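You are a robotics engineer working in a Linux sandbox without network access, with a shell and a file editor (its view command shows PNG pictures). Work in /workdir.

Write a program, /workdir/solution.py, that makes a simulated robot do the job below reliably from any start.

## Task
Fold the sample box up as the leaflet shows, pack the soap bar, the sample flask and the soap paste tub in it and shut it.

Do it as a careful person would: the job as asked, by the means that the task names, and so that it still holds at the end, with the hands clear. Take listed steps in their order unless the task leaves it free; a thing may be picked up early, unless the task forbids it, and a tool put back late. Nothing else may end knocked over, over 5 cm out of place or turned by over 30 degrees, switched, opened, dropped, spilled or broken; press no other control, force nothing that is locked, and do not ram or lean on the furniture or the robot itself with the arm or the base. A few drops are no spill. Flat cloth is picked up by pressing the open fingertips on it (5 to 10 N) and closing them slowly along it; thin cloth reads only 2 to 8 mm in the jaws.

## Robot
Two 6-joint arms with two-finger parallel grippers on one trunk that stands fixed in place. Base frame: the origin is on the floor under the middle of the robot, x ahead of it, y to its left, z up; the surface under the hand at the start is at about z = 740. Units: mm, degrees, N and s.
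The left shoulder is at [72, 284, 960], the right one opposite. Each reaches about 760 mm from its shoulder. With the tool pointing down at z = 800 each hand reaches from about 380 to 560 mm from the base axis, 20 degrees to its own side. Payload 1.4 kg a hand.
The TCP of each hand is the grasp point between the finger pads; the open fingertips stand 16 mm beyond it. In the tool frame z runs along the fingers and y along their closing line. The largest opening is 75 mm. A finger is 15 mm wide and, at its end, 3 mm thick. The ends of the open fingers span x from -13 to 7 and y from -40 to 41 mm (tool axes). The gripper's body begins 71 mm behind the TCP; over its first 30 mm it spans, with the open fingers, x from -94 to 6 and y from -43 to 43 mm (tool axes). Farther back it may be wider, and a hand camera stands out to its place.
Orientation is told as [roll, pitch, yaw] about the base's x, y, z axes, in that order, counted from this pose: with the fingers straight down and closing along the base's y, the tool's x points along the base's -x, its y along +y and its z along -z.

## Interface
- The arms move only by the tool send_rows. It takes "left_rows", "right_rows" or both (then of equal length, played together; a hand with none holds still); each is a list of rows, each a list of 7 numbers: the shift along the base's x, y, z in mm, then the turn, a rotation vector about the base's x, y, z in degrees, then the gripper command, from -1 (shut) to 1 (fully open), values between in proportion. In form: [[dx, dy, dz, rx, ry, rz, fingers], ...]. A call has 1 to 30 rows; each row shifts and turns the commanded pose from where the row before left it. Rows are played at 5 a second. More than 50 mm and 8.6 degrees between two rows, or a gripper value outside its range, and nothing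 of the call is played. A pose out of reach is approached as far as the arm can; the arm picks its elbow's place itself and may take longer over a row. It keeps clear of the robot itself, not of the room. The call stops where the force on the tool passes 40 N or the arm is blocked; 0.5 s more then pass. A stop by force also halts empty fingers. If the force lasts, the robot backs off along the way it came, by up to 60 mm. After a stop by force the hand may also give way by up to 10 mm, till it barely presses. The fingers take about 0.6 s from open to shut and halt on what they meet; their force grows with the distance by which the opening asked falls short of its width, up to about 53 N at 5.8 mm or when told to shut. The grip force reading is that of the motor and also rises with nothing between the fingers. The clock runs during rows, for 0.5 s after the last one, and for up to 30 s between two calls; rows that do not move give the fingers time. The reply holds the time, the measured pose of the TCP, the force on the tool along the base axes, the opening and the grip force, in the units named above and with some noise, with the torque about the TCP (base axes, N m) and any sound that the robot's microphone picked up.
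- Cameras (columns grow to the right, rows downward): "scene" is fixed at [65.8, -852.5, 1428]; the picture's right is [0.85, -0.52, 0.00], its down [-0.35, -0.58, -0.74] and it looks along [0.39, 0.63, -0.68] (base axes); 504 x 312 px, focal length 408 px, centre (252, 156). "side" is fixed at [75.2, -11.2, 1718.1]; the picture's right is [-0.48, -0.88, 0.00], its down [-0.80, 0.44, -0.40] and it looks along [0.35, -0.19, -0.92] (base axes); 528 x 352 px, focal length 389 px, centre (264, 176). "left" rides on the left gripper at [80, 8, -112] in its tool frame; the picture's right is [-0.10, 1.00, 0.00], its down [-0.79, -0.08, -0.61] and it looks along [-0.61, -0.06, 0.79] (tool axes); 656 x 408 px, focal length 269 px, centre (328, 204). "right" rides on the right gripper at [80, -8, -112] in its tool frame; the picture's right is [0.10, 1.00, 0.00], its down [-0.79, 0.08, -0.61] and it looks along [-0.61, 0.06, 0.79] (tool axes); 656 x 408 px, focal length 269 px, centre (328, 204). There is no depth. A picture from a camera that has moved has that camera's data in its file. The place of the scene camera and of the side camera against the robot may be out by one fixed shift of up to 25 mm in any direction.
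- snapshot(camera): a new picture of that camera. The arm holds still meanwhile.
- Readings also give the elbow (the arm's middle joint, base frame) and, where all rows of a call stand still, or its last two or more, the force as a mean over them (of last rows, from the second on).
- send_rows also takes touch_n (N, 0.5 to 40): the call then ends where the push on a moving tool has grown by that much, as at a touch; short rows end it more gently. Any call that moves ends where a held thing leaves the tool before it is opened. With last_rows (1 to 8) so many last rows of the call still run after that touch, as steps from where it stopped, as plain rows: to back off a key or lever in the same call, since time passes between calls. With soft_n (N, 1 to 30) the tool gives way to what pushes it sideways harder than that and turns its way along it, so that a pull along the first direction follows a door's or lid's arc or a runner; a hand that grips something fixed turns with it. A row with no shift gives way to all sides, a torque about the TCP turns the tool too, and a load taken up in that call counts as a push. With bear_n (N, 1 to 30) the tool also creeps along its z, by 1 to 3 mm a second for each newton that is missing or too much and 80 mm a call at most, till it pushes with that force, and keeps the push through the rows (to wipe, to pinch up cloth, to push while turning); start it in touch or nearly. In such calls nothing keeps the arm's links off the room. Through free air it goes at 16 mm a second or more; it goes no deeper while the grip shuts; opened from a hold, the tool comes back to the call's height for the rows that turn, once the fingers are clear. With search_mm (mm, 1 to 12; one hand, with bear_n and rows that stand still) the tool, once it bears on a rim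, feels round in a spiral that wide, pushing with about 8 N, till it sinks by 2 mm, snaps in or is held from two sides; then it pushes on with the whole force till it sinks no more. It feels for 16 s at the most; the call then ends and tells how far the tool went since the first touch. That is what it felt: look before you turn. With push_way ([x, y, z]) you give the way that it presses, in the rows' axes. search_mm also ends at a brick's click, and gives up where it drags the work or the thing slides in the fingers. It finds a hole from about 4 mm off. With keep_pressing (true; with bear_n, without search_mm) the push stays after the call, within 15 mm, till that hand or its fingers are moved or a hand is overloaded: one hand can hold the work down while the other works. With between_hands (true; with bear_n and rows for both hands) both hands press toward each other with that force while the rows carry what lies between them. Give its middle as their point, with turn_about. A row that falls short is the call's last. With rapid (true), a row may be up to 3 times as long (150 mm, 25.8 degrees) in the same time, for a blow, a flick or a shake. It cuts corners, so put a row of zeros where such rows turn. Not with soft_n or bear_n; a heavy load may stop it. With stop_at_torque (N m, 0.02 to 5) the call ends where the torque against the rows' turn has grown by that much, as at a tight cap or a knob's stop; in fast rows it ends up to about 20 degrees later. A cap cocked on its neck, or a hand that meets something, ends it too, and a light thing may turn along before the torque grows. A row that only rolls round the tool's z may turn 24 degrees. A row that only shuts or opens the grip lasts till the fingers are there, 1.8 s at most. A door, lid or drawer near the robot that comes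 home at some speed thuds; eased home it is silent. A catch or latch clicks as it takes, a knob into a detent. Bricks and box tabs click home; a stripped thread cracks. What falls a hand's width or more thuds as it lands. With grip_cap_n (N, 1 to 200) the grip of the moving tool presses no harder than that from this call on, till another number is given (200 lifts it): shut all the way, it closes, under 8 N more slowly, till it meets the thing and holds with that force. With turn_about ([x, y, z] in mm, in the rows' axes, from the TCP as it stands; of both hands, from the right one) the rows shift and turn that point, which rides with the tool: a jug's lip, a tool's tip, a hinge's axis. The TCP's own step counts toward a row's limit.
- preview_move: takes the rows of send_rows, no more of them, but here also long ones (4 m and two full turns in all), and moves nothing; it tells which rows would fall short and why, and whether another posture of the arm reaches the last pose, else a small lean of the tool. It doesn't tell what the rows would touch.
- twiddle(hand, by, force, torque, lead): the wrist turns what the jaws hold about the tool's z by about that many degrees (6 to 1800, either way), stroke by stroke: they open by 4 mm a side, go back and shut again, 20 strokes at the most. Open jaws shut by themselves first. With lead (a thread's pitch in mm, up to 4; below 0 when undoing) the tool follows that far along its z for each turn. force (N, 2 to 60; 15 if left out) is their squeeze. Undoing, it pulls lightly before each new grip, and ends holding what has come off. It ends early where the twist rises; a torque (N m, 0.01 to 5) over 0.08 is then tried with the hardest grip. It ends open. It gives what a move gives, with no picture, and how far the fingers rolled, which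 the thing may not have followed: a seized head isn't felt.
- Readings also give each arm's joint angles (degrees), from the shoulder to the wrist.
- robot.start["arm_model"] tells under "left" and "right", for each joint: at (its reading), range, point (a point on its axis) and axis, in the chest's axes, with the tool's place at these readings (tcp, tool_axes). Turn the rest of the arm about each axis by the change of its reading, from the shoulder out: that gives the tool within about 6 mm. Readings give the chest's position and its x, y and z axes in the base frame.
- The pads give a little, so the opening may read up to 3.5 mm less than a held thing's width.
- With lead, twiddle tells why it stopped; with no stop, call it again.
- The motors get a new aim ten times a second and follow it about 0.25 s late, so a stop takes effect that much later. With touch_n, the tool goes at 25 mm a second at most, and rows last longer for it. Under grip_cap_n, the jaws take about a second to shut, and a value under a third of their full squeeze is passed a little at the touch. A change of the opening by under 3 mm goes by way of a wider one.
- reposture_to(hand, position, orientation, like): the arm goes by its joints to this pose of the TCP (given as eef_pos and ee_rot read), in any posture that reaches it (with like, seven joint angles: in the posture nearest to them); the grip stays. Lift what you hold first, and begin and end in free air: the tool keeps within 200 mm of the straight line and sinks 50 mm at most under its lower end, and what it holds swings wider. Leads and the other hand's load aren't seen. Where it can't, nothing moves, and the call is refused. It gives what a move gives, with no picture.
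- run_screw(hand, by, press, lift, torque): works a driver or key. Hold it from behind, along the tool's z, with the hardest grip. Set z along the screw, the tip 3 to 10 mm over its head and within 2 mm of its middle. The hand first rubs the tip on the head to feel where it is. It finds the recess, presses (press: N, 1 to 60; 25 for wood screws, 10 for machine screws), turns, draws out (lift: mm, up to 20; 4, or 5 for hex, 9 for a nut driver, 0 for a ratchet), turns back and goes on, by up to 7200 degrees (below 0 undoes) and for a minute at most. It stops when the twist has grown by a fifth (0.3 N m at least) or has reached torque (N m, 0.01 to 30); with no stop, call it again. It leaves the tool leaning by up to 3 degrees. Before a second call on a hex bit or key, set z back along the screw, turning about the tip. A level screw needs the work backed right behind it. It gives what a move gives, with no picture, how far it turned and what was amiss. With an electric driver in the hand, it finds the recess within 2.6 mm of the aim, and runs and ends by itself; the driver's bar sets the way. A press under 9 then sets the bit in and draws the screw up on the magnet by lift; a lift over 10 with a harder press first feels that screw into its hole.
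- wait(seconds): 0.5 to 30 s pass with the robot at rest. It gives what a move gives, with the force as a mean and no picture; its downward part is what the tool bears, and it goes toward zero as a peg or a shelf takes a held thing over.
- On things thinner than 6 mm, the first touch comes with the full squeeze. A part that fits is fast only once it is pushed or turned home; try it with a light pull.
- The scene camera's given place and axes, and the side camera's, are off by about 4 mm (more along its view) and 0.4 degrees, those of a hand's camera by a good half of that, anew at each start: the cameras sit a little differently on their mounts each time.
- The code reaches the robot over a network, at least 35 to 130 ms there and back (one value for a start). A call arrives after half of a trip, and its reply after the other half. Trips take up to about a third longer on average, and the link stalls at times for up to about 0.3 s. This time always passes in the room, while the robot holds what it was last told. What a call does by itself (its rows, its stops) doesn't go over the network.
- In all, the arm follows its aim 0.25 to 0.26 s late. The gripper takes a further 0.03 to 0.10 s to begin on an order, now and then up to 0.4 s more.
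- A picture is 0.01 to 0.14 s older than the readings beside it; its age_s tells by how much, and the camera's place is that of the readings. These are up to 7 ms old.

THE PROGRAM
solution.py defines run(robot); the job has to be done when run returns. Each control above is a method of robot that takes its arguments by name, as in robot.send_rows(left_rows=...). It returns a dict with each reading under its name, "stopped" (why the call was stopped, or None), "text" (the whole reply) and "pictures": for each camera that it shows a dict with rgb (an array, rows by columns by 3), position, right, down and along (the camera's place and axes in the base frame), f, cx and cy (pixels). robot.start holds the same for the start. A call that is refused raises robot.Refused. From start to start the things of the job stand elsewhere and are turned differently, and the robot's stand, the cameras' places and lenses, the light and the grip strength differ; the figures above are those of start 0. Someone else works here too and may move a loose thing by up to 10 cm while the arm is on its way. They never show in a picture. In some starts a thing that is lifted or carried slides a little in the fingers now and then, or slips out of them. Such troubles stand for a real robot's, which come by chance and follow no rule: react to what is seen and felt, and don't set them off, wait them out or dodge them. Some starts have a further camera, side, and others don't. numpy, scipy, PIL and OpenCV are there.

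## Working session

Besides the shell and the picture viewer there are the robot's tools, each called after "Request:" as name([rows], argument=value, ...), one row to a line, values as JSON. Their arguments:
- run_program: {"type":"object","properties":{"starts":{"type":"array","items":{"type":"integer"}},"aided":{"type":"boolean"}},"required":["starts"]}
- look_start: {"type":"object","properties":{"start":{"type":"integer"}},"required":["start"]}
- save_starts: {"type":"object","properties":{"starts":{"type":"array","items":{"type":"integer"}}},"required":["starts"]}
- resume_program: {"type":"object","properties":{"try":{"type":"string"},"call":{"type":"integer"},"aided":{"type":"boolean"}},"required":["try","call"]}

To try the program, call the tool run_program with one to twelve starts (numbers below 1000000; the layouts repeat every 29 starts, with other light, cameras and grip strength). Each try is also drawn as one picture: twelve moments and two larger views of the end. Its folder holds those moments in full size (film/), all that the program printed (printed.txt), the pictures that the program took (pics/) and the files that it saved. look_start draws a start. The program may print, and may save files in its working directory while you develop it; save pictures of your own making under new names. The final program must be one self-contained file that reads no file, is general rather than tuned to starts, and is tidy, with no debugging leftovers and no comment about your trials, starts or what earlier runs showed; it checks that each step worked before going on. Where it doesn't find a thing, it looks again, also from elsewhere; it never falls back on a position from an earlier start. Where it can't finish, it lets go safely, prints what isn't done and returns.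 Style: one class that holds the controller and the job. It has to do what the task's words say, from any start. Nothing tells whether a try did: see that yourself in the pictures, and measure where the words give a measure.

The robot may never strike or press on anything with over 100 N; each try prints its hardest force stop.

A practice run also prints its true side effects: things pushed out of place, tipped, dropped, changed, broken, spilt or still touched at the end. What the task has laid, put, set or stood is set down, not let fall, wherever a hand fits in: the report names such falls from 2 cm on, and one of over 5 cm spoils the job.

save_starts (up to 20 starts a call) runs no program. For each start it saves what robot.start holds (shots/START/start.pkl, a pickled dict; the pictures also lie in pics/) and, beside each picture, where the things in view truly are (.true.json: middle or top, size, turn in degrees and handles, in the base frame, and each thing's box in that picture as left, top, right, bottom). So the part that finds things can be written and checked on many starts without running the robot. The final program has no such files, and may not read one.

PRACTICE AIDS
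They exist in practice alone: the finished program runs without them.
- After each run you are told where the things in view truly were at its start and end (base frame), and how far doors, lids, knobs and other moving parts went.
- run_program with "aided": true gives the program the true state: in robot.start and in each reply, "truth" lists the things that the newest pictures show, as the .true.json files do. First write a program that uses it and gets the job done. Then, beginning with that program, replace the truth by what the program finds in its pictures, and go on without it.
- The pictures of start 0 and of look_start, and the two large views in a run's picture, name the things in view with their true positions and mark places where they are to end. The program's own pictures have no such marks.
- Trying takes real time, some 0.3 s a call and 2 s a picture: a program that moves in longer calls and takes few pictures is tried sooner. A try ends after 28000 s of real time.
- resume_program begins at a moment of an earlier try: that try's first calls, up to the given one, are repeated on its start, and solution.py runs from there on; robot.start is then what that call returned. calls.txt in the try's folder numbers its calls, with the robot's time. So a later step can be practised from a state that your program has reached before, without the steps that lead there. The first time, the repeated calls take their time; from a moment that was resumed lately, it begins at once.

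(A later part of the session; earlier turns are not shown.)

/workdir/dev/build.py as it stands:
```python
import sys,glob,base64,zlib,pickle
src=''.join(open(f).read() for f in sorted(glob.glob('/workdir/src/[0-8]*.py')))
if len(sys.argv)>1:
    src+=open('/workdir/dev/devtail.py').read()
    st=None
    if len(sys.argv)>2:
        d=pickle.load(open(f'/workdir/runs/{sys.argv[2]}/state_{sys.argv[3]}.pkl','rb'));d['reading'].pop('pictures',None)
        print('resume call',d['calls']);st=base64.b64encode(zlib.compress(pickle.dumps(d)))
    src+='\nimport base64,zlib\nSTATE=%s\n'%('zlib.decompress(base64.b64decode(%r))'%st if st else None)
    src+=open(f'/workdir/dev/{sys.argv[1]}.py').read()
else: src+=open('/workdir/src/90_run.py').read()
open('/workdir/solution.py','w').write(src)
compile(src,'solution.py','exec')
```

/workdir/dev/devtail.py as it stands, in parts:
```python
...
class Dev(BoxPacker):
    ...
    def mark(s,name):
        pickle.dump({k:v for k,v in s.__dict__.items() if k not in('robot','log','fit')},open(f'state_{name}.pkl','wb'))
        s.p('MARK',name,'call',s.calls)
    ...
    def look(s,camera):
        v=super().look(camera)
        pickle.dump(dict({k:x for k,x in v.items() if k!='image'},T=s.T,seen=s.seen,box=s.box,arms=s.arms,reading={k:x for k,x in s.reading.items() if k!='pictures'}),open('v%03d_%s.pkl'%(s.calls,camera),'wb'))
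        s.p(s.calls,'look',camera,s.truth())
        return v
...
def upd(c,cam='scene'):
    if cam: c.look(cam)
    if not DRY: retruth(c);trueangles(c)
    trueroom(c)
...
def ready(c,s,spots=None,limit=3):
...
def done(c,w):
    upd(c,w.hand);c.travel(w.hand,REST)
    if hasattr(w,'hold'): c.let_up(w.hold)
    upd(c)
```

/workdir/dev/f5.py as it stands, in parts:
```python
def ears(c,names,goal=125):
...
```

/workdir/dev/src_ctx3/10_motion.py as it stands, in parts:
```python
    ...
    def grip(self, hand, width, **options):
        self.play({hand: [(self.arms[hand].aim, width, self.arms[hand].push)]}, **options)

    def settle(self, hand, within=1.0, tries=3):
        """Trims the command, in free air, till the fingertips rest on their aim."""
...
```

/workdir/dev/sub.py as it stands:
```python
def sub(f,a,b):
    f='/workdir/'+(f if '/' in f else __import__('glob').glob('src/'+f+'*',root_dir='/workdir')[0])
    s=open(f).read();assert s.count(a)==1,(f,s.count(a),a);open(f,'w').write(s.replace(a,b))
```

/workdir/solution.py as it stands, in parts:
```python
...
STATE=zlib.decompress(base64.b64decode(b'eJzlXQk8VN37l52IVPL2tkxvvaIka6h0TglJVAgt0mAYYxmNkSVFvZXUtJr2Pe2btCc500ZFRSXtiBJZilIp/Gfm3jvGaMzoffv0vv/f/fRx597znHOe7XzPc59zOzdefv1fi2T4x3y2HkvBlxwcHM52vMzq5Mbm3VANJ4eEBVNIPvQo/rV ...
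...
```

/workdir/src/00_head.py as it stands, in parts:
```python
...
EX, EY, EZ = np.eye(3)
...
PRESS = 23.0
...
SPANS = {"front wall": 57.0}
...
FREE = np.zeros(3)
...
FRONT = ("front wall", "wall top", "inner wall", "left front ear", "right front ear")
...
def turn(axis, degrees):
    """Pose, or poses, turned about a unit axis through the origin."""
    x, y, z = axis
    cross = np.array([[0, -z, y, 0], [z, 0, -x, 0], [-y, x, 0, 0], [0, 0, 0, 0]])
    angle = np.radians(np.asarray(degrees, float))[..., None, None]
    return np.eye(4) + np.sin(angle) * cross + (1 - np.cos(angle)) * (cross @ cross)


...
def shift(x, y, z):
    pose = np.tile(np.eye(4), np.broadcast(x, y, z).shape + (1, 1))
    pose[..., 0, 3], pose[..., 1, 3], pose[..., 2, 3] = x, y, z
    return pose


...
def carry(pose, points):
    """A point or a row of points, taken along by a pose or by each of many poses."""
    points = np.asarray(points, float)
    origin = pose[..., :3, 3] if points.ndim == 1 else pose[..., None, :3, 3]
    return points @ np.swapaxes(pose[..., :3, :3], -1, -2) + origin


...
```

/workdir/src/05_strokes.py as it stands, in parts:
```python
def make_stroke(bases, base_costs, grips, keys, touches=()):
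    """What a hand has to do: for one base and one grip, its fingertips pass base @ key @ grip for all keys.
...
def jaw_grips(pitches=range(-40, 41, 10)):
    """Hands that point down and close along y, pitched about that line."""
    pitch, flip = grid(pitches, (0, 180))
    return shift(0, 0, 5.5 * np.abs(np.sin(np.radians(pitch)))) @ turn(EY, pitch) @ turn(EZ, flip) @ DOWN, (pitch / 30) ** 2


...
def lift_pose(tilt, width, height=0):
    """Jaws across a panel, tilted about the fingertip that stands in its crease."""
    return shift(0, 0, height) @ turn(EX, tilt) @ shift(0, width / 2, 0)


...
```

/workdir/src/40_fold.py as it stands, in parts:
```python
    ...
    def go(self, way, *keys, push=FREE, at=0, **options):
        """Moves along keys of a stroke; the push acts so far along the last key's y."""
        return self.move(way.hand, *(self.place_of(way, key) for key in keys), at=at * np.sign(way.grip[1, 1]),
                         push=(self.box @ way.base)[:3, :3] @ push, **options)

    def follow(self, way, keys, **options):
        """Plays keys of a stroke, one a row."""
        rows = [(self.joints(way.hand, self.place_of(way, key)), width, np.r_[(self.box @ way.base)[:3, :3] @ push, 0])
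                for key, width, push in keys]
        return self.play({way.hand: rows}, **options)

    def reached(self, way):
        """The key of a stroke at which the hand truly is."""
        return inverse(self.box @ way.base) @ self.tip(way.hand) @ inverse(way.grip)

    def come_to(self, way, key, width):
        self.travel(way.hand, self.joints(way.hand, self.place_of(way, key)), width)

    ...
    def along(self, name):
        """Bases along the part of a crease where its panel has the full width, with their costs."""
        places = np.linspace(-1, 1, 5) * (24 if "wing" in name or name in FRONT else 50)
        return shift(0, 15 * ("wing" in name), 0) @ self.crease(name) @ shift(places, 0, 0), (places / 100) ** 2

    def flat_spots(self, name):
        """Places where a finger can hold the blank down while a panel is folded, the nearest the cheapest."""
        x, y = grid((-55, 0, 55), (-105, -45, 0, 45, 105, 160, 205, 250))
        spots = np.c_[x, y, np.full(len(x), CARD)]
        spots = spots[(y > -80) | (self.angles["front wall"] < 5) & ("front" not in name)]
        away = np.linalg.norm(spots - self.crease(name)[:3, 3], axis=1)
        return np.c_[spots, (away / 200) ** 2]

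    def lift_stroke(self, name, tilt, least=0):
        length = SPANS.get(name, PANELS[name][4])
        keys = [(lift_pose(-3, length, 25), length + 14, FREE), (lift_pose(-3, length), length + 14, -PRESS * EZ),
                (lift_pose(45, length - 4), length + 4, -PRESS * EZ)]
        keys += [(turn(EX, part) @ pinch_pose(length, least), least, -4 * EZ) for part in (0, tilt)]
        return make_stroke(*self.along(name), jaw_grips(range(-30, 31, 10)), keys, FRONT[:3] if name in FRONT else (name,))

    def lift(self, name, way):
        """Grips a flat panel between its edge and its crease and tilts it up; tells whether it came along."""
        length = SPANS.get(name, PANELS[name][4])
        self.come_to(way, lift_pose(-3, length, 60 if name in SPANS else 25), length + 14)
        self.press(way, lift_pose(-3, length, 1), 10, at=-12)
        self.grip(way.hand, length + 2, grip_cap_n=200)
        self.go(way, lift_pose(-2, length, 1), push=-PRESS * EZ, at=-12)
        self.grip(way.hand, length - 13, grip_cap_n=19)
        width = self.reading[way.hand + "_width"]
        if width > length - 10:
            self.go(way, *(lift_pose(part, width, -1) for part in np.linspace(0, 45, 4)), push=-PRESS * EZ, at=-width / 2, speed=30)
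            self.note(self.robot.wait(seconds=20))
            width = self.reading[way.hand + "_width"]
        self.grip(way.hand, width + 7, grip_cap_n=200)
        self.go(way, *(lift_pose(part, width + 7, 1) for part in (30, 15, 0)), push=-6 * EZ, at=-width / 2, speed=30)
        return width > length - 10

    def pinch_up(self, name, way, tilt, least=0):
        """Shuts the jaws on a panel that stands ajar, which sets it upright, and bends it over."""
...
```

Request:
resume_program(try="047_start18", call=193, aided=true)

```text
start 18: the program ran to its end; ended at 679 s after 75 calls; force stops 0; side effects: none; picture: runs/053_start18/film.png
truly, at the start (base frame, mm): sample box middle [424.0, 93.0, 741.0], turned 34.0 degrees; soap bar middle [553.0, -139.0, 751.0], turned -49.0 degrees; sample box inside top [423.0, 94.0, 743.0], turned 34.0 degrees; sample flask middle [683.0, -185.0, 750.0], turned 19.0 degrees; soap paste tub middle [652.0, -53.0, 750.0], turned 60.0 degrees; sample box left back ear middle [269.0, 117.0, 741.0], turned to 0.0 degrees (shut 90.0, open 0.0); sample box back wall middle [365.0, 181.0, 741.0], turned to -0.0 degrees (shut 90.0, open 0.0); sample box left side middle [328.0, 29.0, 741.0], turned to 0.0 degrees (shut 90.0, open 0.0); sample box left lid wing middle [220.0, 209.0, 741.0], turned to 0.0 degrees (shut 90.0, open 0.0); sample box left front ear middle [388.0, -61.0, 741.0], turned to -0.0 degrees (shut 90.0, open 0.0); sample box lid middle [309.0, 265.0, 741.0], turned to 0.0 degrees (shut 90.0, open 0.0); sample box front wall middle [483.0, 5.0, 741.0], turned to -0.0 degrees (shut 90.0, open 0.0); sample box right back ear middle [462.0, 245.0, 741.0], turned to 0.0 degrees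 (shut 90.0, open 0.0); sample box right side middle [521.0, 157.0, 741.0], turned to 0.0 degrees (shut 90.0, open 0.0); sample box wall top middle [499.0, -19.0, 741.0], turned to -0.0 degrees (shut 90.0, open 0.0); sample box right lid wing middle [396.0, 327.0, 741.0], turned to 0.0 degrees (shut 90.0, open 0.0)
truly, at the end (base frame, mm): sample box middle [371.0, 90.0, 742.0], turned 27.0 degrees; soap bar middle [553.0, -139.0, 751.0], turned -49.0 degrees; sample box inside top [370.0, 92.0, 743.0], turned 27.0 degrees; sample flask middle [683.0, -185.0, 750.0], turned 19.0 degrees; soap paste tub middle [652.0, -53.0, 750.0], turned 60.0 degrees; sample box right back ear middle [392.0, 199.0, 769.0], turned to 71.8 degrees (shut 90.0, open 0.0); sample box left back ear middle [272.0, 136.0, 769.0], turned to 74.0 degrees (shut 90.0, open 0.0); sample box lid middle [277.0, 275.0, 741.0], turned to 0.1 degrees (shut 90.0, open 0.0); sample box back wall middle [323.0, 185.0, 742.0], turned to -0.2 degrees (shut 90.0, open 0.0); sample box right lid wing middle [370.0, 326.0, 742.0], turned to 0.1 degrees (shut 90.0, open 0.0); sample box left lid wing middle [181.0, 229.0, 742.0], turned to 0.4 degrees (shut 90.0, open 0.0); sample box lid flap middle [233.0, 361.0, 742.0], turned to 0.0 degrees (shut 90.0, open 0.0); sample box right side middle [455.0, 133.0, 766.0], turned to 83.8 degrees (shut 90.0, open 0.0); sample box left side middle [287.0, 47.0, 766.0], turned to 83.8 degrees (shut 90.0, open 0.0); box folding leaflet middle [584.0, 322.0, 873.0], turned -45.0 degrees; sample box right front ear middle [470.0, 43.0, 769.0], turned to 71.7 degrees (shut 90.0, open 0.0)
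truly, parts that move: sample box left back ear turns from 90 (shut) to 0 (open) degrees: 0 at the start, 0 to 74.5 on the way, 74 at the end; sample box back wall turns from 90 (shut) to 0 (open) degrees: -0 at the start, -0.5 to 0.1 on the way, -0.2 at the end; sample box left side turns from 90 (shut) to 0 (open) degrees: 0 at the start, 0 to 84.1 on the way, 83.8 at the end; sample box left lid wing turns from 90 (shut) to 0 (open) degrees: 0 at the start, 0 to 0.5 on the way, 0.4 at the end; sample box left front ear turns from 90 (shut) to 0 (open) degrees: -0 at the start, -0 to 75.1 on the way, 73.2 at the end; sample box lid turns from 90 (shut) to 0 (open) degrees: 0 at the start, 0 to 0.1 on the way, 0.1 at the end; sample box front wall turns from 90 (shut) to 0 (open) degrees: -0 at the start, -0.8 to 1 on the way, 0.4 at the end; sample box right back ear turns from 90 (shut) to 0 (open) degrees: 0 at the start, 0 to 72.5 on the way, 71.8 at the end
```

```bash
cd /workdir && dev/l | cut -c1-150 | tail -n +12
```

```text
203 517.4 R aim[0 -153 19] e[-4.3 2.5 -2.5] F[-3 0 26] w42.3 g11 iw=47 wt=2
205 539.0 R aim[0 -153 19] e[-4.2 1.1 -1.2] F[-2 -2 24] w47.8 g0 fw=-1 iw=25 wt=-1
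206 542.2 R aim[0 -162 5] e[-3.6 -2.8 0.2] F[4 2 3] w49.3 g0 iw=22
207 548.3 R aim[0 -162 5] e[-3.2 -3.2 5.4] F[0 0 9] w28.4 g15 Lfe=73 box(380 63 742 y28 t0) fw=-0 iw=29 wt=-0
208 549.9 R aim[0 -165 12] e[-3.7 0.7 11.] F[-4 1 10] w13.6 g30 box(380 64 742 y28 t0) iw=46 wt=3
209 551.5 R aim[0 -161 25] e[-2.9 10.3 9.6] F[-4 1 6] w4.5 g27 box(380 63 742 y28 t0) iw=68 wt=8
210 553.2 R aim[0 -137 35] e[-3.8 -1.9 0.9] F[-2 -1 1] w1.8 g31 box(380 64 742 y28 t0) fw=0 iw=80 wt=9
211 555.2 R aim[0 -124 33] e[-3.5 0.4 1.1] F[-7 -2 5] w1.8 g31 fw=-0 iw=105
212 557.6 R aim[0 -110 21] e[-1.8 0.7 0.2] F[-4 -3 5] w1.8 g30 Lfe=75 Rfe=75 box(380 64 741 y28 t0) fw=0 iw=137
214 581.2 R aim[0 -137 35] e[-1.5 -4. 0.9] F[5 0 2] w1.8 g31 Lfe=74 Rfe=72 box(383 62 742 y27 t0) fw=-0 iw=91 wt=1
215 582.5 R aim[0 -137 35] e[-2.4 -1.2 0.2] F[3 1 -1] w30.3 g0 iw=83
216 583.8 R aim[0 -137 70] e[1.6 -1.2 -0.1] F[1 1 -4] w30.3 g0 
217 look right 
218 587.7 R aim[-267 -318 314] e[0.9 0.8 1.9] F[2 0 2] w30.3 g0 
219 look scene 
MARK hooked call 219
 way right cost 1.34 base [-12. -81.5 1.4] z [0.2 0. -1.] x [-1. 0. -0.2]
220 591.9 R aim[-12 -110 61] e[-2. 3.3 0.4] F[-5 -2 0] w70.9 g0 
221 594.3 R aim[-12 -110 8] e[-5.5 1.4 -3.7] F[1 0 0] w70.9 g0 box(377 78 742 y28 t0) fw=-1 iw=66 wt=-1
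222 595.4 R aim[-12 -110 8] e[4. 1.4 -0.2] F[0 0 -1] w70.9 g0 
223 596.4 R aim[-12 -110 8] e[-1. 0.6 -1.] F[6 1 -1] w70.9 g0 
224 598.2 R aim[-12 -110 2] e[-1.6 0.6 1.] F[-3 0 6] w70.8 g0 
225 599.2 R aim[-12 -110 2] e[-2.2 0.2 0.1] F[-3 2 12] w70.7 g0 
226 600.2 R aim[-12 -110 2] e[-2.3 -2.4 -0.3] F[-2 1 13] w58.9 g1 box(379 73 742 y28 t0) fw=0 iw=67 wt=-0
227 601.6 R aim[-12 -110 2] e[-3.6 -2.3 -3.1] F[-2 -2 24] w58.9 g1 bw=-0
228 603.2 R aim[-12 -110 2] e[-3.8 2.2 -3.2] F[1 0 24] w44.9 g1 box(380 72 742 y28 t0) iw=82 wt=2
229 604.2 R aim[-12 -110 2] e[-3.5 -0. -3.2] F[-1 -1 24] w51.4 g0 
230 608.3 R aim[-12 -107 3] e[-1.6 -5.7 -0.5] F[5 0 4] w51.7 g0 iw=83
231 611.8 R aim[-12 -107 3] e[-1.4 -5.9 -0.5] F[1 -1 4] w14.0 g1 Lfe=73 box(376 81 742 y28 t0) bw=0 fw=-0 iw=88
232 613.4 R aim[-12 -117 9] e[-1.7 2.9 -5.5] F[6 2 1] w12.4 g1 box(375 81 742 y28 t0) fw=0 iw=85
233 615.0 R aim[-12 -119 17] e[-10.7 0.2 -12.6] F[1 0 -2] w12.3 g0 box(375 79 742 y27 t0) iw=83
234 616.7 R aim[-12 -113 32] e[-12.4 0.3 -17.9] F[0 -1 -2] w12.3 g1 box(373 83 742 y27 t0) fw=1
235 618.3 R aim[-12 -103 40] e[-5.2 4.2 -11.5] F[-7 -2 1] w12.3 g0 box(367 102 741 y28 t0)
236 620.4 R aim[-12 -86 45] e[-0.7 6.4 -14.8] F[-4 -3 1] w12.2 g1 box(364 115 741 y29 t0) iw=99
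238 643.4 R aim[-12 -113 32] e[-4.8 -6.1 -7.2] F[6 1 -1] w12.3 g0 box(372 88 742 y27 t0) fw=0 iw=76 wt=-0
239 645.0 R aim[-12 -99 32] e[-2.3 1.1 -3.6] F[-6 -1 0] w58.3 g0 
240 646.8 R aim[-12 -99 95] e[-0. 2.2 -2.5] F[-1 1 -2] w58.3 g0 
241 look scene 
MARK raised call 241
242 647.7 R aim[-12 -119 94] e[1.7 0.7 3.1] F[-6 -1 0] w50.3 g0 
243 648.7 R aim[-12 -119 94] e[-1.3 0. -2.7] F[-6 -2 0] w50.3 g0 
244 649.7 R aim[-12 -119 94] e[-0.5 -0.5 -2.4] F[6 2 -1] w50.3 g0 
245 650.7 R aim[-12 -119 94] e[0.4 0.1 -0.3] F[5 1 -1] w50.3 g0 
246 look right 
247 652.3 R aim[-12 -108 76] e[1.1 2. 0.1] F[-4 -1 1] w50.3 g0 
248 653.7 R aim[-12 -96 69] e[-3.5 3.3 -6.2] F[-6 -2 1] w50.3 g0 
249 655.1 R aim[-12 -87 60] e[0.1 5.8 -6.] F[-2 0 1] w50.3 g0 
250 656.5 R aim[-12 -82 50] e[-6.6 4.7 -15.6] F[1 1 2] w50.3 g0 
251 658.1 R aim[-12 -80 40] e[-9.5 5.4 -18.1] F[0 0 1] w50.3 g0 
252 659.5 R aim[-12 -82 31] e[-10.5 6. -18.2] F[1 0 2] w50.3 g0 
253 look right 
254 661.0 R aim[-12 -82 28] e[-12.6 -1.8 -19.7] F[0 0 2] w37.7 g0 
255 662.5 R aim[-12 -81 26] e[-14. -2.5 -20.3] F[1 -1 2] w24.7 g0 
256 663.9 R aim[-12 -79 24] e[-11.8 -4.1 -19.7] F[0 0 2] w12.0 g0 
257 665.3 R aim[-12 -78 23] e[-11.7 -5. -18.4] F[-1 -1 2] w2.0 g0 
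258 look right 
259 667.5 R aim[-12 -78 10] e[-12.9 -5.4 -10.1] F[-1 -2 25] w2.0 g0 bw=-0
260 668.3 R aim[-12 -78 10] e[-12.8 -6.1 -10.2] F[-2 -1 26] w0.0 g43 box(372 89 742 y27 t0)
261 670.3 R aim[-25 -84 0] e[0.9 -0.7 1.8] F[2 0 7] w0.0 g43 
262 671.3 R aim[-25 -84 0] e[0.7 -2.7 2.5] F[3 0 4] w13.9 g0 
263 672.3 R aim[-25 -84 0] e[-0.2 -6.8 2.6] F[1 -2 5] w29.5 g0 box(371 90 742 y27 t0)
264 look right 
265 674.8 R aim[-12 -82 87] e[0.6 -1.1 -1.1] F[1 1 -2] w29.6 g0 
266 look right 
267 679.2 R aim[-269 -348 314] e[-2.3 -0.1 1.1] F[1 -1 3] w29.6 g0 
268 look scene 
MARK front call 268
```

```bash
cd /workdir
cat > /tmp/e.py <<'E'
exec(open('dev/sub.py').read())
sub('40','''        self.come_to(way, lift_pose(-3, length, 60 if name in SPANS else 25), length + 14)
''','''        if name in SPANS:
            self.come_to(way, lift_pose(0, 75, 60), 75)
            self.go(way, lift_pose(0, 75, 20))
        else:
            self.come_to(way, lift_pose(-3, length, 25), length + 14)
''')
E
python3 /tmp/e.py;python3 dev/build.py h3 053_start18 hooked; python3 dev/dry.py 18
```

```text
resume call 219
dry ok 1s
```

Request:
resume_program(try="053_start18", call=219, aided=true)

```text
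start 18: the program ran to its end; ended at 706 s after 49 calls; force stops 0; side effects: none; picture: runs/054_start18/film.png
truly, at the start (base frame, mm): sample box middle [424.0, 93.0, 741.0], turned 34.0 degrees; soap bar middle [553.0, -139.0, 751.0], turned -49.0 degrees; sample box inside top [423.0, 94.0, 743.0], turned 34.0 degrees; sample flask middle [683.0, -185.0, 750.0], turned 19.0 degrees; soap paste tub middle [652.0, -53.0, 750.0], turned 60.0 degrees; sample box left back ear middle [269.0, 117.0, 741.0], turned to 0.0 degrees (shut 90.0, open 0.0); sample box back wall middle [365.0, 181.0, 741.0], turned to -0.0 degrees (shut 90.0, open 0.0); sample box left side middle [328.0, 29.0, 741.0], turned to 0.0 degrees (shut 90.0, open 0.0); sample box left lid wing middle [220.0, 209.0, 741.0], turned to 0.0 degrees (shut 90.0, open 0.0); sample box left front ear middle [388.0, -61.0, 741.0], turned to -0.0 degrees (shut 90.0, open 0.0); sample box lid middle [309.0, 265.0, 741.0], turned to 0.0 degrees (shut 90.0, open 0.0); sample box front wall middle [483.0, 5.0, 741.0], turned to -0.0 degrees (shut 90.0, open 0.0); sample box right back ear middle [462.0, 245.0, 741.0], turned to 0.0 degrees (shut 90.0, open 0.0); sample box right side middle [521.0, 157.0, 741.0], turned to 0.0 degrees (shut 90.0, open 0.0); sample box wall top middle [499.0, -19.0, 741.0], turned to -0.0 degrees (shut 90.0, open 0.0); sample box right lid wing middle [396.0, 327.0, 741.0], turned to 0.0 degrees (shut 90.0, open 0.0)
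truly, at the end (base frame, mm): sample box middle [369.0, 81.0, 742.0], turned 27.0 degrees; soap bar middle [553.0, -139.0, 751.0], turned -49.0 degrees; sample box inside top [368.0, 83.0, 743.0], turned 27.0 degrees; sample flask middle [683.0, -185.0, 750.0], turned 19.0 degrees; soap paste tub middle [652.0, -53.0, 750.0], turned 60.0 degrees; sample box right back ear middle [395.0, 192.0, 772.0], turned to 72.0 degrees (shut 90.0, open 0.0); sample box left back ear middle [265.0, 125.0, 772.0], turned to 74.1 degrees (shut 90.0, open 0.0); sample box lid middle [275.0, 266.0, 741.0], turned to 0.0 degrees (shut 90.0, open 0.0); sample box back wall middle [321.0, 176.0, 742.0], turned to -0.0 degrees (shut 90.0, open 0.0); sample box right lid wing middle [368.0, 317.0, 742.0], turned to 0.1 degrees (shut 90.0, open 0.0); sample box left lid wing middle [179.0, 221.0, 742.0], turned to 0.4 degrees (shut 90.0, open 0.0); sample box lid flap middle [231.0, 352.0, 741.0], turned to 0.0 degrees (shut 90.0, open 0.0); sample box right side middle [457.0, 126.0, 765.0], turned to 73.6 degrees (shut 90.0, open 0.0); sample box left side middle [281.0, 37.0, 765.0], turned to 74.4 degrees (shut 90.0, open 0.0); box folding leaflet middle [584.0, 322.0, 873.0], turned -45.0 degrees; sample box inner wall middle [420.0, -19.0, 806.0], turned to 58.2 degrees (shut 90.0, open 0.0)
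truly, parts that move: sample box left back ear turns from 90 (shut) to 0 (open) degrees: 0 at the start, 0 to 74.5 on the way, 74.1 at the end; sample box back wall turns from 90 (shut) to 0 (open) degrees: -0 at the start, -0.7 to 0.1 on the way, -0 at the end; sample box left side turns from 90 (shut) to 0 (open) degrees: 0 at the start, 0 to 84.1 on the way, 74.4 at the end; sample box left lid wing turns from 90 (shut) to 0 (open) degrees: 0 at the start, 0 to 0.5 on the way, 0.4 at the end; sample box left front ear turns from 90 (shut) to 0 (open) degrees: -0 at the start, -0 to 101.5 on the way, 73.7 at the end; sample box lid turns from 90 (shut) to 0 (open) degrees: 0 at the start, 0 to 0.2 on the way, 0 at the end; sample box front wall turns from 90 (shut) to 0 (open) degrees: -0 at the start, -0.8 to 93 on the way, 47.8 at the end; sample box right back ear turns from 90 (shut) to 0 (open) degrees: 0 at the start, 0 to 72.5 on the way, 72 at the end
```

```bash
cd /workdir && dev/k | cut -c1-160
```

```text
226 598.6 R aim[-12 -110 2] e[-3.2 0.7 -0.2] F[-2 -1 12] w59.4 g3 iw=87 wt=3
227 600.0 R aim[-12 -110 2] e[-4.8 1.3 -2.9] F[-3 -1 23] w59.3 g2 box(383 62 741 y27 t0) wt=2
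228 605.6 R aim[-12 -110 2] e[-4.8 1. -3.] F[-2 -1 24] w58.2 g15 box(383 62 742 y27 t0) iw=89
229 609.1 R aim[-12 -101 22] e[-4.6 3. -3.5] F[-1 -1 23] w53.1 g17 Lfe=77 Ls=79 Rfe=76 Rs=79 box(383 62 741 y27 t0) fw=46 iw=99 wt=6
231 630.7 R aim[-12 -101 22] e[-4. 1.2 -0.9] F[-1 -1 24] w57.7 g0 Lfe=74 Rfe=72 box(383 62 742 y28 t0) fw=30 iw=96 wt=2
232 633.9 R aim[-12 -111 3] e[-3.3 -3.5 0.1] F[5 1 5] w59.2 g0 fw=19 iw=83
233 639.5 R aim[-12 -111 3] e[-2.6 -3.8 8.5] F[2 -1 8] w30.7 g14 box(384 61 742 y28 t0) fw=29 wt=3
234 641.1 R aim[-12 -117 9] e[-2.9 1.5 13.2] F[-3 -1 8] w18.2 g26 Rfe=73 Rs=78 fw=41 iw=64 wt=6
235 643.2 R aim[-12 -119 17] e[-3.2 5.9 9.9] F[-5 1 4] w14.2 g21 Lfe=76 Ls=77 Rfe=75 Rs=76 box(384 61 741 y28 t0) fw=48 iw=48 wt=7
236 645.4 R aim[-12 -113 32] e[-3. 2.8 -1.6] F[-2 -1 0] w12.8 g10 Lfe=77 Ls=76 Rfe=77 Rs=75 fw=53 iw=47 wt=5
237 647.0 R aim[-12 -103 40] e[-2. 3.2 -2.5] F[-6 -3 3] w12.9 g12 Lfe=83 Rfe=83 box(384 62 741 y28 t0) fw=70 iw=48 wt=4
238 649.0 R aim[-12 -86 45] e[-1.5 3.1 -3.8] F[-6 -4 4] w12.8 g11 Lfe=100 Rfe=100 box(385 63 741 y28 t0) fw=93 wt=3
240 672.0 R aim[-12 -113 32] e[-3.9 -0.8 0.5] F[5 1 2] w12.6 g8 Lfe=79 Rfe=78 box(386 56 741 y27 t0) fw=57 iw=47
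241 673.0 R aim[-12 -99 32] e[-0.1 2.8 1.4] F[-6 -1 0] w58.5 g0 Lfe=77 Rfe=77 box(386 56 742 y27 t0) fw=53 iw=67
MARK raised call 243
247 678.7 R aim[-12 -108 76] e[-0.4 1.4 0.8] F[-3 -1 1] w50.0 g0 Lfe=76 Rfe=75 fw=50 iw=89 wt=2
248 680.1 R aim[-12 -96 69] e[0.7 5.3 -2.2] F[1 0 2] w50.1 g0 Rfe=76 iw=83
249 681.5 R aim[-12 -87 60] e[-6.7 1.9 -10.] F[0 -1 1] w50.1 g0 Lfe=75 Rfe=75 box(385 59 741 y27 t0) fw=49 iw=84
250 683.0 R aim[-12 -82 50] e[-9.8 2.1 -15.5] F[-2 -1 2] w50.1 g0 Lfe=74 Rfe=72 box(379 70 741 y26 t0) fw=44 iw=83
254 687.3 R aim[-12 -82 28] e[-13.7 -0.2 -18.] F[0 -1 3] w36.9 g0 box(376 75 741 y26 t0) fw=45
255 688.7 R aim[-12 -81 26] e[-13.2 0.9 -15.2] F[-3 -1 7] w26.1 g19 Lfe=78 Ls=75 Rfe=77 Rs=74 box(377 73 742 y27 t0) fw=56 iw=70
256 690.1 R aim[-12 -79 24] e[-13.4 0. -13.2] F[-2 -1 9] w26.1 g21 fw=57
257 691.3 R aim[-12 -78 23] e[-13.9 -0.8 -12.1] F[-2 -1 8] w26.0 g20 iw=69
259 693.5 R aim[-12 -78 10] e[-17.1 -1.2 -3.6] F[2 -1 28] w25.4 g22
260 694.3 R aim[-12 -78 10] e[-17.2 -1. -3.6] F[-1 -1 30] w24.4 g52 Rfe=78 iw=68
261 696.8 R aim[-29 -79 7] e[1.7 9.5 17.3] F[-1 0 13] w6.2 g27 Lfe=86 Rfe=86 fw=79 iw=20 wt=-2
262 698.6 R aim[-29 -79 7] e[0.2 9.1 13.6] F[-1 -1 10] w14.8 g21 Lfe=81 Ls=74 Rfe=81 box(372 78 742 y27 t0) fw=65 iw=43
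263 699.5 R aim[-29 -79 7] e[-3.9 5.8 5.5] F[3 -1 3] w29.5 g1 Lfe=74 Rfe=73 box(369 81 742 y27 t0) fw=48 iw=58
265 701.6 R aim[-12 -82 87] e[1.6 -2.1 -2.4] F[0 0 -1] w29.4 g0
MARK front call 268
```

```bash
cd /workdir
cat > src/45_front.py <<'E'
    @staticmethod
    def raise_key(angle):
        """A key with the outer pad pushing the front wall to an angle."""
        _, y, z = carry(turn(EX, angle), (0, 56, 0))
        return shift(0, y + 2 - 33, max(3, z - 10)), 66, -np.interp(angle, (18, 35, 90), (0, 4, 4)) * EY

    @staticmethod
    def roll_key(height):
        """A key with the jaws across the inner wall, whose edge they draw down with them."""
        width = np.interp(height, (3, 15, 25, 39), (26, 38, 44, 47))
        return shift(0, 3 - width / 2, height), 0, (0, np.interp(height, (3, 46), (0, -3.5)), -np.interp(height, (40, 46), (10, 0)))

    def roll_stroke(self):
        keys = [(shift(0, 33, 70), 66, FREE), self.raise_key(18), self.raise_key(88), (shift(0, -3.4, 3), 26, -PRESS * EZ)]
        return make_stroke(*self.along("front wall"), jaw_grips(range(-30, 31, 10)), keys, FRONT)

    def roll_front(self, way):
        self.come_to(way, shift(0, 33, 70), 66)
        self.go(way, shift(0, 30, 5), speed=40)
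        self.settle(way.hand, 2)
        for chunk in np.array_split(np.arange(16, 89, 3), 3):
            self.follow(way, [self.raise_key(angle) for angle in chunk])
        self.look(way.hand)
        self.follow(way, [(self.roll_key(46)[0], 50, -3.5 * EY)] * 2)
        self.grip(way.hand, 0, grip_cap_n=9)
        for chunk in np.array_split(np.arange(46, 2, -1.5), 6):
            self.follow(way, [self.roll_key(height) for height in chunk])
        self.look(way.hand)
        self.go(way, shift(0, -3.4, 4), push=-5 * EZ, speed=10, grip_cap_n=30)
        self.grip(way.hand, 0, grip_cap_n=200)
        self.look(way.hand)
        self.mark("rolled")
        self.go(way, self.reached(way))
        self.grip(way.hand, 14)
        self.grip(way.hand, 22)
        self.grip(way.hand, 30)
        self.look(way.hand)

E
cat > dev/h3.py <<'E'
def run(robot):
    c=Dev(robot,STATE);upd(c)
    if c.angles['front wall']<10:
        n='front wall';w=ready(c,c.lift_stroke(n,0,14),None,3);c.lift(n,w);c.go(w,lift_pose(0,62,70));done(c,w);c.mark('raised')
    c.w=ready(c,c.roll_stroke(),c.flat_spots('front wall'),5);c.roll_front(c.w)
    c.mark('front')
E
python3 dev/build.py h3 053_start18 hooked; python3 dev/dry.py 18; grep -E "way|=to" tmp/dry/log.txt
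```

```text
resume call 219
dry ok 1s
  way right cost 1.34 base [-12.  -81.5   1.4] z [ 0.2  0.  -1. ] x [-1.   0.  -0.2]
  way right cost 1.19 base [-12.  -81.5   1.4] z [ 0.  0. -1.] x [-1.  0.  0.]
  way left cost 1.12 base [  0.  105.    2.8] z [-0.  -0.3 -0.9] x [-0.5 -0.8  0.3]
```

Request:
resume_program(try="053_start18", call=219, aided=true)

```text
start 18: the program ran to its end; ended at 691 s after 51 calls; force stops 0; side effects: sample box is still touched; sample box front is still touched; sample box inner is still touched; sample box back is still touched; picture: runs/055_start18/film.png
truly, at the start (base frame, mm): sample box middle [424.0, 93.0, 741.0], turned 34.0 degrees; soap bar middle [553.0, -139.0, 751.0], turned -49.0 degrees; sample box inside top [423.0, 94.0, 743.0], turned 34.0 degrees; sample flask middle [683.0, -185.0, 750.0], turned 19.0 degrees; soap paste tub middle [652.0, -53.0, 750.0], turned 60.0 degrees; sample box left back ear middle [269.0, 117.0, 741.0], turned to 0.0 degrees (shut 90.0, open 0.0); sample box back wall middle [365.0, 181.0, 741.0], turned to -0.0 degrees (shut 90.0, open 0.0); sample box left side middle [328.0, 29.0, 741.0], turned to 0.0 degrees (shut 90.0, open 0.0); sample box left lid wing middle [220.0, 209.0, 741.0], turned to 0.0 degrees (shut 90.0, open 0.0); sample box left front ear middle [388.0, -61.0, 741.0], turned to -0.0 degrees (shut 90.0, open 0.0); sample box lid middle [309.0, 265.0, 741.0], turned to 0.0 degrees (shut 90.0, open 0.0); sample box front wall middle [483.0, 5.0, 741.0], turned to -0.0 degrees (shut 90.0, open 0.0); sample box right back ear middle [462.0, 245.0, 741.0], turned to 0.0 degrees (shut 90.0, open 0.0); sample box right side middle [521.0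, 157.0, 741.0], turned to 0.0 degrees (shut 90.0, open 0.0); sample box wall top middle [499.0, -19.0, 741.0], turned to -0.0 degrees (shut 90.0, open 0.0); sample box right lid wing middle [396.0, 327.0, 741.0], turned to 0.0 degrees (shut 90.0, open 0.0)
truly, at the end (base frame, mm): sample box middle [383.0, 63.0, 742.0], turned 28.0 degrees; soap bar middle [553.0, -139.0, 751.0], turned -49.0 degrees; sample box inside top [382.0, 64.0, 743.0], turned 28.0 degrees; sample flask middle [683.0, -185.0, 750.0], turned 19.0 degrees; soap paste tub middle [652.0, -53.0, 750.0], turned 60.0 degrees; sample box front wall middle [422.0, -10.0, 766.0], turned to 88.0 degrees (shut 90.0, open 0.0); sample box left back ear middle [283.0, 107.0, 768.0], turned to 74.2 degrees (shut 90.0, open 0.0); sample box inner wall middle [412.0, 8.0, 786.0], turned to 120.0 degrees (shut 90.0, open 0.0); sample box wall top middle [422.0, -11.0, 794.0], turned to 0.0 degrees (shut 90.0, open 0.0); sample box back wall middle [334.0, 157.0, 741.0], turned to 0.0 degrees (shut 90.0, open 0.0); sample box right front ear middle [477.0, 23.0, 769.0], turned to 89.3 degrees (shut 90.0, open 0.0); sample box left front ear middle [363.0, -37.0, 769.0], turned to 89.3 degrees (shut 90.0, open 0.0); sample box right side middle [466.0, 107.0, 766.0], turned to 84.2 degrees (shut 90.0, open 0.0); sample box left side middle [300.0, 19.0, 766.0], turned to 84.2 degrees (shut 90.0, open 0.0); sample box lid middle [286.0, 246.0, 742.0], turned to 0.1 degrees (shut 90.0, open 0.0); sample box right back ear middle [403.0, 171.0, 768.0], turned to 72.1 degrees (shut 90.0, open 0.0)
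truly, parts that move: sample box left back ear turns from 90 (shut) to 0 (open) degrees: 0 at the start, 0 to 74.3 on the way, 74.2 at the end; sample box back wall turns from 90 (shut) to 0 (open) degrees: -0 at the start, -0.5 to 2.2 on the way, 0 at the end; sample box left side turns from 90 (shut) to 0 (open) degrees: 0 at the start, 0 to 84.2 on the way, 84.2 at the end; sample box left lid wing turns from 90 (shut) to 0 (open) degrees: 0 at the start, 0 to 0.4 on the way, 0.4 at the end; sample box left front ear turns from 90 (shut) to 0 (open) degrees: -0 at the start, -0 to 89.5 on the way, 89.3 at the end; sample box lid turns from 90 (shut) to 0 (open) degrees: 0 at the start, 0 to 0.1 on the way, 0.1 at the end; sample box front wall turns from 90 (shut) to 0 (open) degrees: -0 at the start, -0.1 to 89.4 on the way, 88 at the end; sample box right back ear turns from 90 (shut) to 0 (open) degrees: 0 at the start, 0 to 72.3 on the way, 72.1 at the end
```

```bash
cd /workdir && dev/k raised | cut -c1-160
```

```text
242 652.4 L aim[-55 105 3] e[1.7 -1.5 -1.9] F[-1 -2 16] w0.0 g38 box(383 62 741 y28 t0)
247 663.5 R aim[12 -93 28] e[-1.5 3.7 -2.7] F[0 -3 -2] w66.6 g2 Rfe=73 box(383 62 742 y28 t0) fw=39
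248 665.7 R aim[12 -75 43] e[-1.5 0.6 0.2] F[-1 -4 -2] w66.6 g2 Lfe=79 Ls=76 Rfe=79 Rs=75 box(383 62 744 y28 t2) bw=2 fw=57
249 667.9 R aim[12 -52 48] e[-1.2 4.2 4.1] F[-7 -6 1] w66.6 g1 Lfe=88 Rfe=91 box(383 63 745 y28 t2) fw=85 iw=80
250 look right fw=86
251 669.1 R aim[12 -61 48] e[-1.2 4. -1.3] F[7 1 -1] w50.0 g1 Ls=77 Rfe=88 Rs=76 box(383 63 742 y28 t0) iw=79
252 670.1 R aim[12 -61 48] e[-0.9 4. -0.5] F[9 0 1] w47.1 g6 Lfe=89 Rfe=89 box(383 63 742 y28 t1) fw=87 iw=78
253 671.7 R aim[12 -61 42] e[-1.5 4.2 -3.3] F[1 0 11] w47.8 g12 Rs=77 box(383 63 741 y28 t0) iw=84
254 673.3 R aim[12 -62 35] e[-0.8 3.8 -2.9] F[0 -1 11] w47.4 g10 Ls=78 Rs=78 fw=88 iw=90
255 674.9 R aim[12 -62 27] e[-0.6 3.5 0.1] F[-1 -1 12] w47.4 g9 iw=94
256 676.5 R aim[12 -65 20] e[-0.6 5.1 1.8] F[0 1 13] w47.0 g6 Ls=79 Rs=79 iw=99
257 stop in row 5 (right hand): the held thing left the tool; t w0.0 g38 w43.4 g9 Lfe=90 Ls=83 Rfe=90 Rs=83 fw=89 iw=113 wt=5
260 682.0 L aim[-55 102 3] e[0.6 0.5 -2.3] F[-2 2 20] w0.0 g38 box(383 63 742 y28 t0) iw=114
263 685.1 R aim[12 -78 6] e[-3.6 15.3 -4.7] F[6 5 2] w42.3 g27 Lfe=89 Rfe=89 iw=115 wt=4
264 686.5 R aim[12 -78 6] e[-3.6 15. -4.6] F[7 6 2] w41.6 g52 iw=118 wt=2
MARK rolled call 265
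266 687.6 R aim[8 -63 2] e[-0.3 2.2 -0.6] F[1 0 4] w41.3 g51 Ls=84 Rs=84 iw=119
267 688.8 R aim[8 -63 2] e[-0.1 0.8 -0.2] F[-1 -1 1] w41.0 g49 fw=88
268 689.6 R aim[8 -63 2] e[-0.1 0.8 -0.2] F[0 -1 1] w40.9 g49 iw=120
MARK front call 270
```

```bash
cd /workdir && cp src/45_front.py dev/front_across.txt && cat > src/45_front.py <<'E'
    @staticmethod
    def roll_key(part):
        """A key with the inner fingertip on the inner wall, part of the way over the ears."""
        wall, roll, inward, down = (np.interp(part, (0, 0.4, 0.7, 1), values) for values in
                                    ((45, 70, 80, 85), (60, 75, 100, 140), (0, 2, 1, 0), (0, 2, 4.5, 8)))
        _, y, z = carry(turn(EX, wall) @ shift(0, 56, 0) @ turn(EX, roll), (0, 32, -1.4))
        return shift(0, y + 2 + 22, z), 44, (0, -inward, -down)

    def roll_stroke(self):
        keys = [self.roll_key(0), self.roll_key(0.7), (shift(0, -3.4, 15), 30, -PRESS * EZ), (shift(0, -3.4, 75), 30, FREE)]
        return make_stroke(*self.along("front wall"), jaw_grips(range(-30, 31, 10)), keys, FRONT)

    def roll_front(self, way):
        self.come_to(way, shift(0, 10, 10) @ self.roll_key(0)[0], 44)
        self.go(way, self.roll_key(0)[0])
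        self.settle(way.hand, 2)
        for chunk in np.array_split(np.linspace(0, 1, 30), 6):
            self.follow(way, [self.roll_key(part) for part in chunk])
        self.follow(way, [(shift(0, -3.4, height), 0, -8 * EZ) for height in (32, 30, 28, 26, 24, 22)], grip_cap_n=30)
        self.grip(way.hand, 0)
        self.look(way.hand)
        self.mark("rolled")
        self.grip(way.hand, 0, grip_cap_n=200)
        self.go(way, self.reached(way))
        self.grip(way.hand, 14)
        self.grip(way.hand, 22)
        self.grip(way.hand, 30)
        self.look(way.hand)

E
python3 dev/build.py h3 054_start18 raised; python3 dev/dry.py 18; grep -E "way|=to" tmp/dry/log.txt
```

```text
resume call 243
dry ok 1s
  way right cost 1.15 base [-12.  -81.5   1.4] z [ 0.  0. -1.] x [-1.  0.  0.]
  way left cost 1.12 base [  0.  105.    2.8] z [-0.2 -0.3 -0.9] x [ 0.5  0.8 -0.3]
```

Request:
resume_program(try="054_start18", call=243, aided=true)

```text
start 18: the program ran to its end; ended at 707 s after 24 calls; force stops 0; side effects: sample box inner is still touched; sample box back is still touched; picture: runs/056_start18/film.png
truly, at the start (base frame, mm): sample box middle [424.0, 93.0, 741.0], turned 34.0 degrees; soap bar middle [553.0, -139.0, 751.0], turned -49.0 degrees; sample box inside top [423.0, 94.0, 743.0], turned 34.0 degrees; sample flask middle [683.0, -185.0, 750.0], turned 19.0 degrees; soap paste tub middle [652.0, -53.0, 750.0], turned 60.0 degrees; sample box left back ear middle [269.0, 117.0, 741.0], turned to 0.0 degrees (shut 90.0, open 0.0); sample box back wall middle [365.0, 181.0, 741.0], turned to -0.0 degrees (shut 90.0, open 0.0); sample box left side middle [328.0, 29.0, 741.0], turned to 0.0 degrees (shut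 90.0, open 0.0); sample box left lid wing middle [220.0, 209.0, 741.0], turned to 0.0 degrees (shut 90.0, open 0.0); sample box left front ear middle [388.0, -61.0, 741.0], turned to -0.0 degrees (shut 90.0, open 0.0); sample box lid middle [309.0, 265.0, 741.0], turned to 0.0 degrees (shut 90.0, open 0.0); sample box front wall middle [483.0, 5.0, 741.0], turned to -0.0 degrees (shut 90.0, open 0.0); sample box right back ear middle [462.0, 245.0, 741.0], turned to 0.0 degrees (shut 90.0, open 0.0); sample box right side middle [521.0, 157.0, 741.0], turned to 0.0 degrees (shut 90.0, open 0.0); sample box wall top middle [499.0, -19.0, 741.0], turned to -0.0 degrees (shut 90.0, open 0.0); sample box right lid wing middle [396.0, 327.0, 741.0], turned to 0.0 degrees (shut 90.0, open 0.0)
truly, at the end (base frame, mm): sample box middle [386.0, 56.0, 741.0], turned 27.0 degrees; soap bar middle [553.0, -139.0, 751.0], turned -49.0 degrees; sample box inside top [385.0, 58.0, 743.0], turned 27.0 degrees; sample flask middle [683.0, -185.0, 750.0], turned 19.0 degrees; soap paste tub middle [652.0, -53.0, 750.0], turned 60.0 degrees; sample box back wall middle [338.0, 151.0, 741.0], turned to -0.0 degrees (shut 90.0, open 0.0); sample box inner wall middle [419.0, -8.0, 799.0], turned to 94.9 degrees (shut 90.0, open 0.0); sample box wall top middle [430.0, -29.0, 792.0], turned to 2.9 degrees (shut 90.0, open 0.0); sample box front wall middle [426.0, -22.0, 765.0], turned to 74.2 degrees (shut 90.0, open 0.0); sample box left back ear middle [287.0, 102.0, 768.0], turned to 74.2 degrees (shut 90.0, open 0.0); sample box right back ear middle [407.0, 165.0, 768.0], turned to 72.0 degrees (shut 90.0, open 0.0); sample box left front ear middle [365.0, -44.0, 769.0],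 turned to 87.1 degrees (shut 90.0, open 0.0); sample box right front ear middle [480.0, 15.0, 769.0], turned to 87.2 degrees (shut 90.0, open 0.0); sample box lid middle [291.0, 241.0, 742.0], turned to 0.2 degrees (shut 90.0, open 0.0); sample box left side middle [303.0, 14.0, 766.0], turned to 84.4 degrees (shut 90.0, open 0.0); sample box right side middle [470.0, 99.0, 766.0], turned to 84.7 degrees (shut 90.0, open 0.0)
truly, parts that move: sample box left back ear turns from 90 (shut) to 0 (open) degrees: 0 at the start, 0 to 74.3 on the way, 74.2 at the end; sample box back wall turns from 90 (shut) to 0 (open) degrees: -0 at the start, -0.5 to -0 on the way, -0 at the end; sample box left side turns from 90 (shut) to 0 (open) degrees: 0 at the start, 0 to 84.9 on the way, 84.4 at the end; sample box left lid wing turns from 90 (shut) to 0 (open) degrees: 0 at the start, 0 to 0.4 on the way, 0.4 at the end; sample box left front ear turns from 90 (shut) to 0 (open) degrees: -0 at the start, -0 to 120.6 on the way, 87.1 at the end; sample box lid turns from 90 (shut) to 0 (open) degrees: 0 at the start, 0 to 0.2 on the way, 0.2 at the end; sample box front wall turns from 90 (shut) to 0 (open) degrees: -0 at the start, -0.1 to 93 on the way, 74.2 at the end; sample box right back ear turns from 90 (shut) to 0 (open) degrees: 0 at the start, 0 to 72.3 on the way, 72 at the end
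```

```bash
cd /workdir && dev/k | cut -c1-160
```

```text
253 690.9 R aim[-12 -125 75] e[-0.6 2.5 -1.6] F[-7 -1 0] w44.1 g0 iw=70
254 692.5 R aim[-12 -108 75] e[-1.5 3.5 -4.1] F[-9 -2 0] w44.1 g0 Lfe=79 Rfe=79 fw=58 iw=87
255 694.2 R aim[-12 -94 70] e[-0.6 4.1 -4.7] F[-6 -2 1] w44.1 g0 Lfe=82 Rfe=83 fw=65 iw=95 wt=2
256 695.9 R aim[-12 -85 61] e[-0.5 4. 1.3] F[1 -1 6] w44.1 g0 Lfe=93 Rfe=94 fw=74
257 697.5 R aim[-12 -82 48] e[-0.2 13.6 4.7] F[1 2 10] w44.2 g1 Lfe=114 Ls=81 Rfe=116 Rs=81 fw=88
258 699.3 R aim[-12 -87 36] e[-0.4 22.5 11.5] F[1 3 16] w44.3 g2 Lfe=121 Ls=84 Rfe=123 Rs=84 fw=93 wt=3
259 701.1 R aim[-12 -78 23] e[-0.5 15.9 24.] F[-3 -2 18] w35.4 g27 Lfe=119 Rfe=121 fw=92 iw=101 wt=-3
260 701.9 R aim[-12 -78 23] e[-0.5 15.7 23.9] F[-3 -1 19] w34.9 g25 Rs=85
MARK rolled call 261
262 702.9 R aim[-12 -78 23] e[-1.5 13.8 24.5] F[-5 -5 18] w25.8 g56 Ls=85 wt=-2
263 704.1 R aim[-13 -64 48] e[1.5 -1. 11.7] F[-3 -2 -1] w0.3 g38 Lfe=88 Rfe=88 fw=76 iw=93 wt=2
264 705.1 R aim[-13 -64 48] e[1.8 -0.1 12.6] F[-5 -2 -1] w14.2 g0 Lfe=87 Rfe=87 fw=75 iw=94 wt=3
265 705.9 R aim[-13 -64 48] e[1.8 0.4 12.6] F[-2 -2 0] w21.7 g0 Ls=84 iw=95
266 706.9 R aim[-13 -64 48] e[2. 0.8 13.] F[-1 -1 -1] w30.1 g0 fw=74
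MARK front call 267
```

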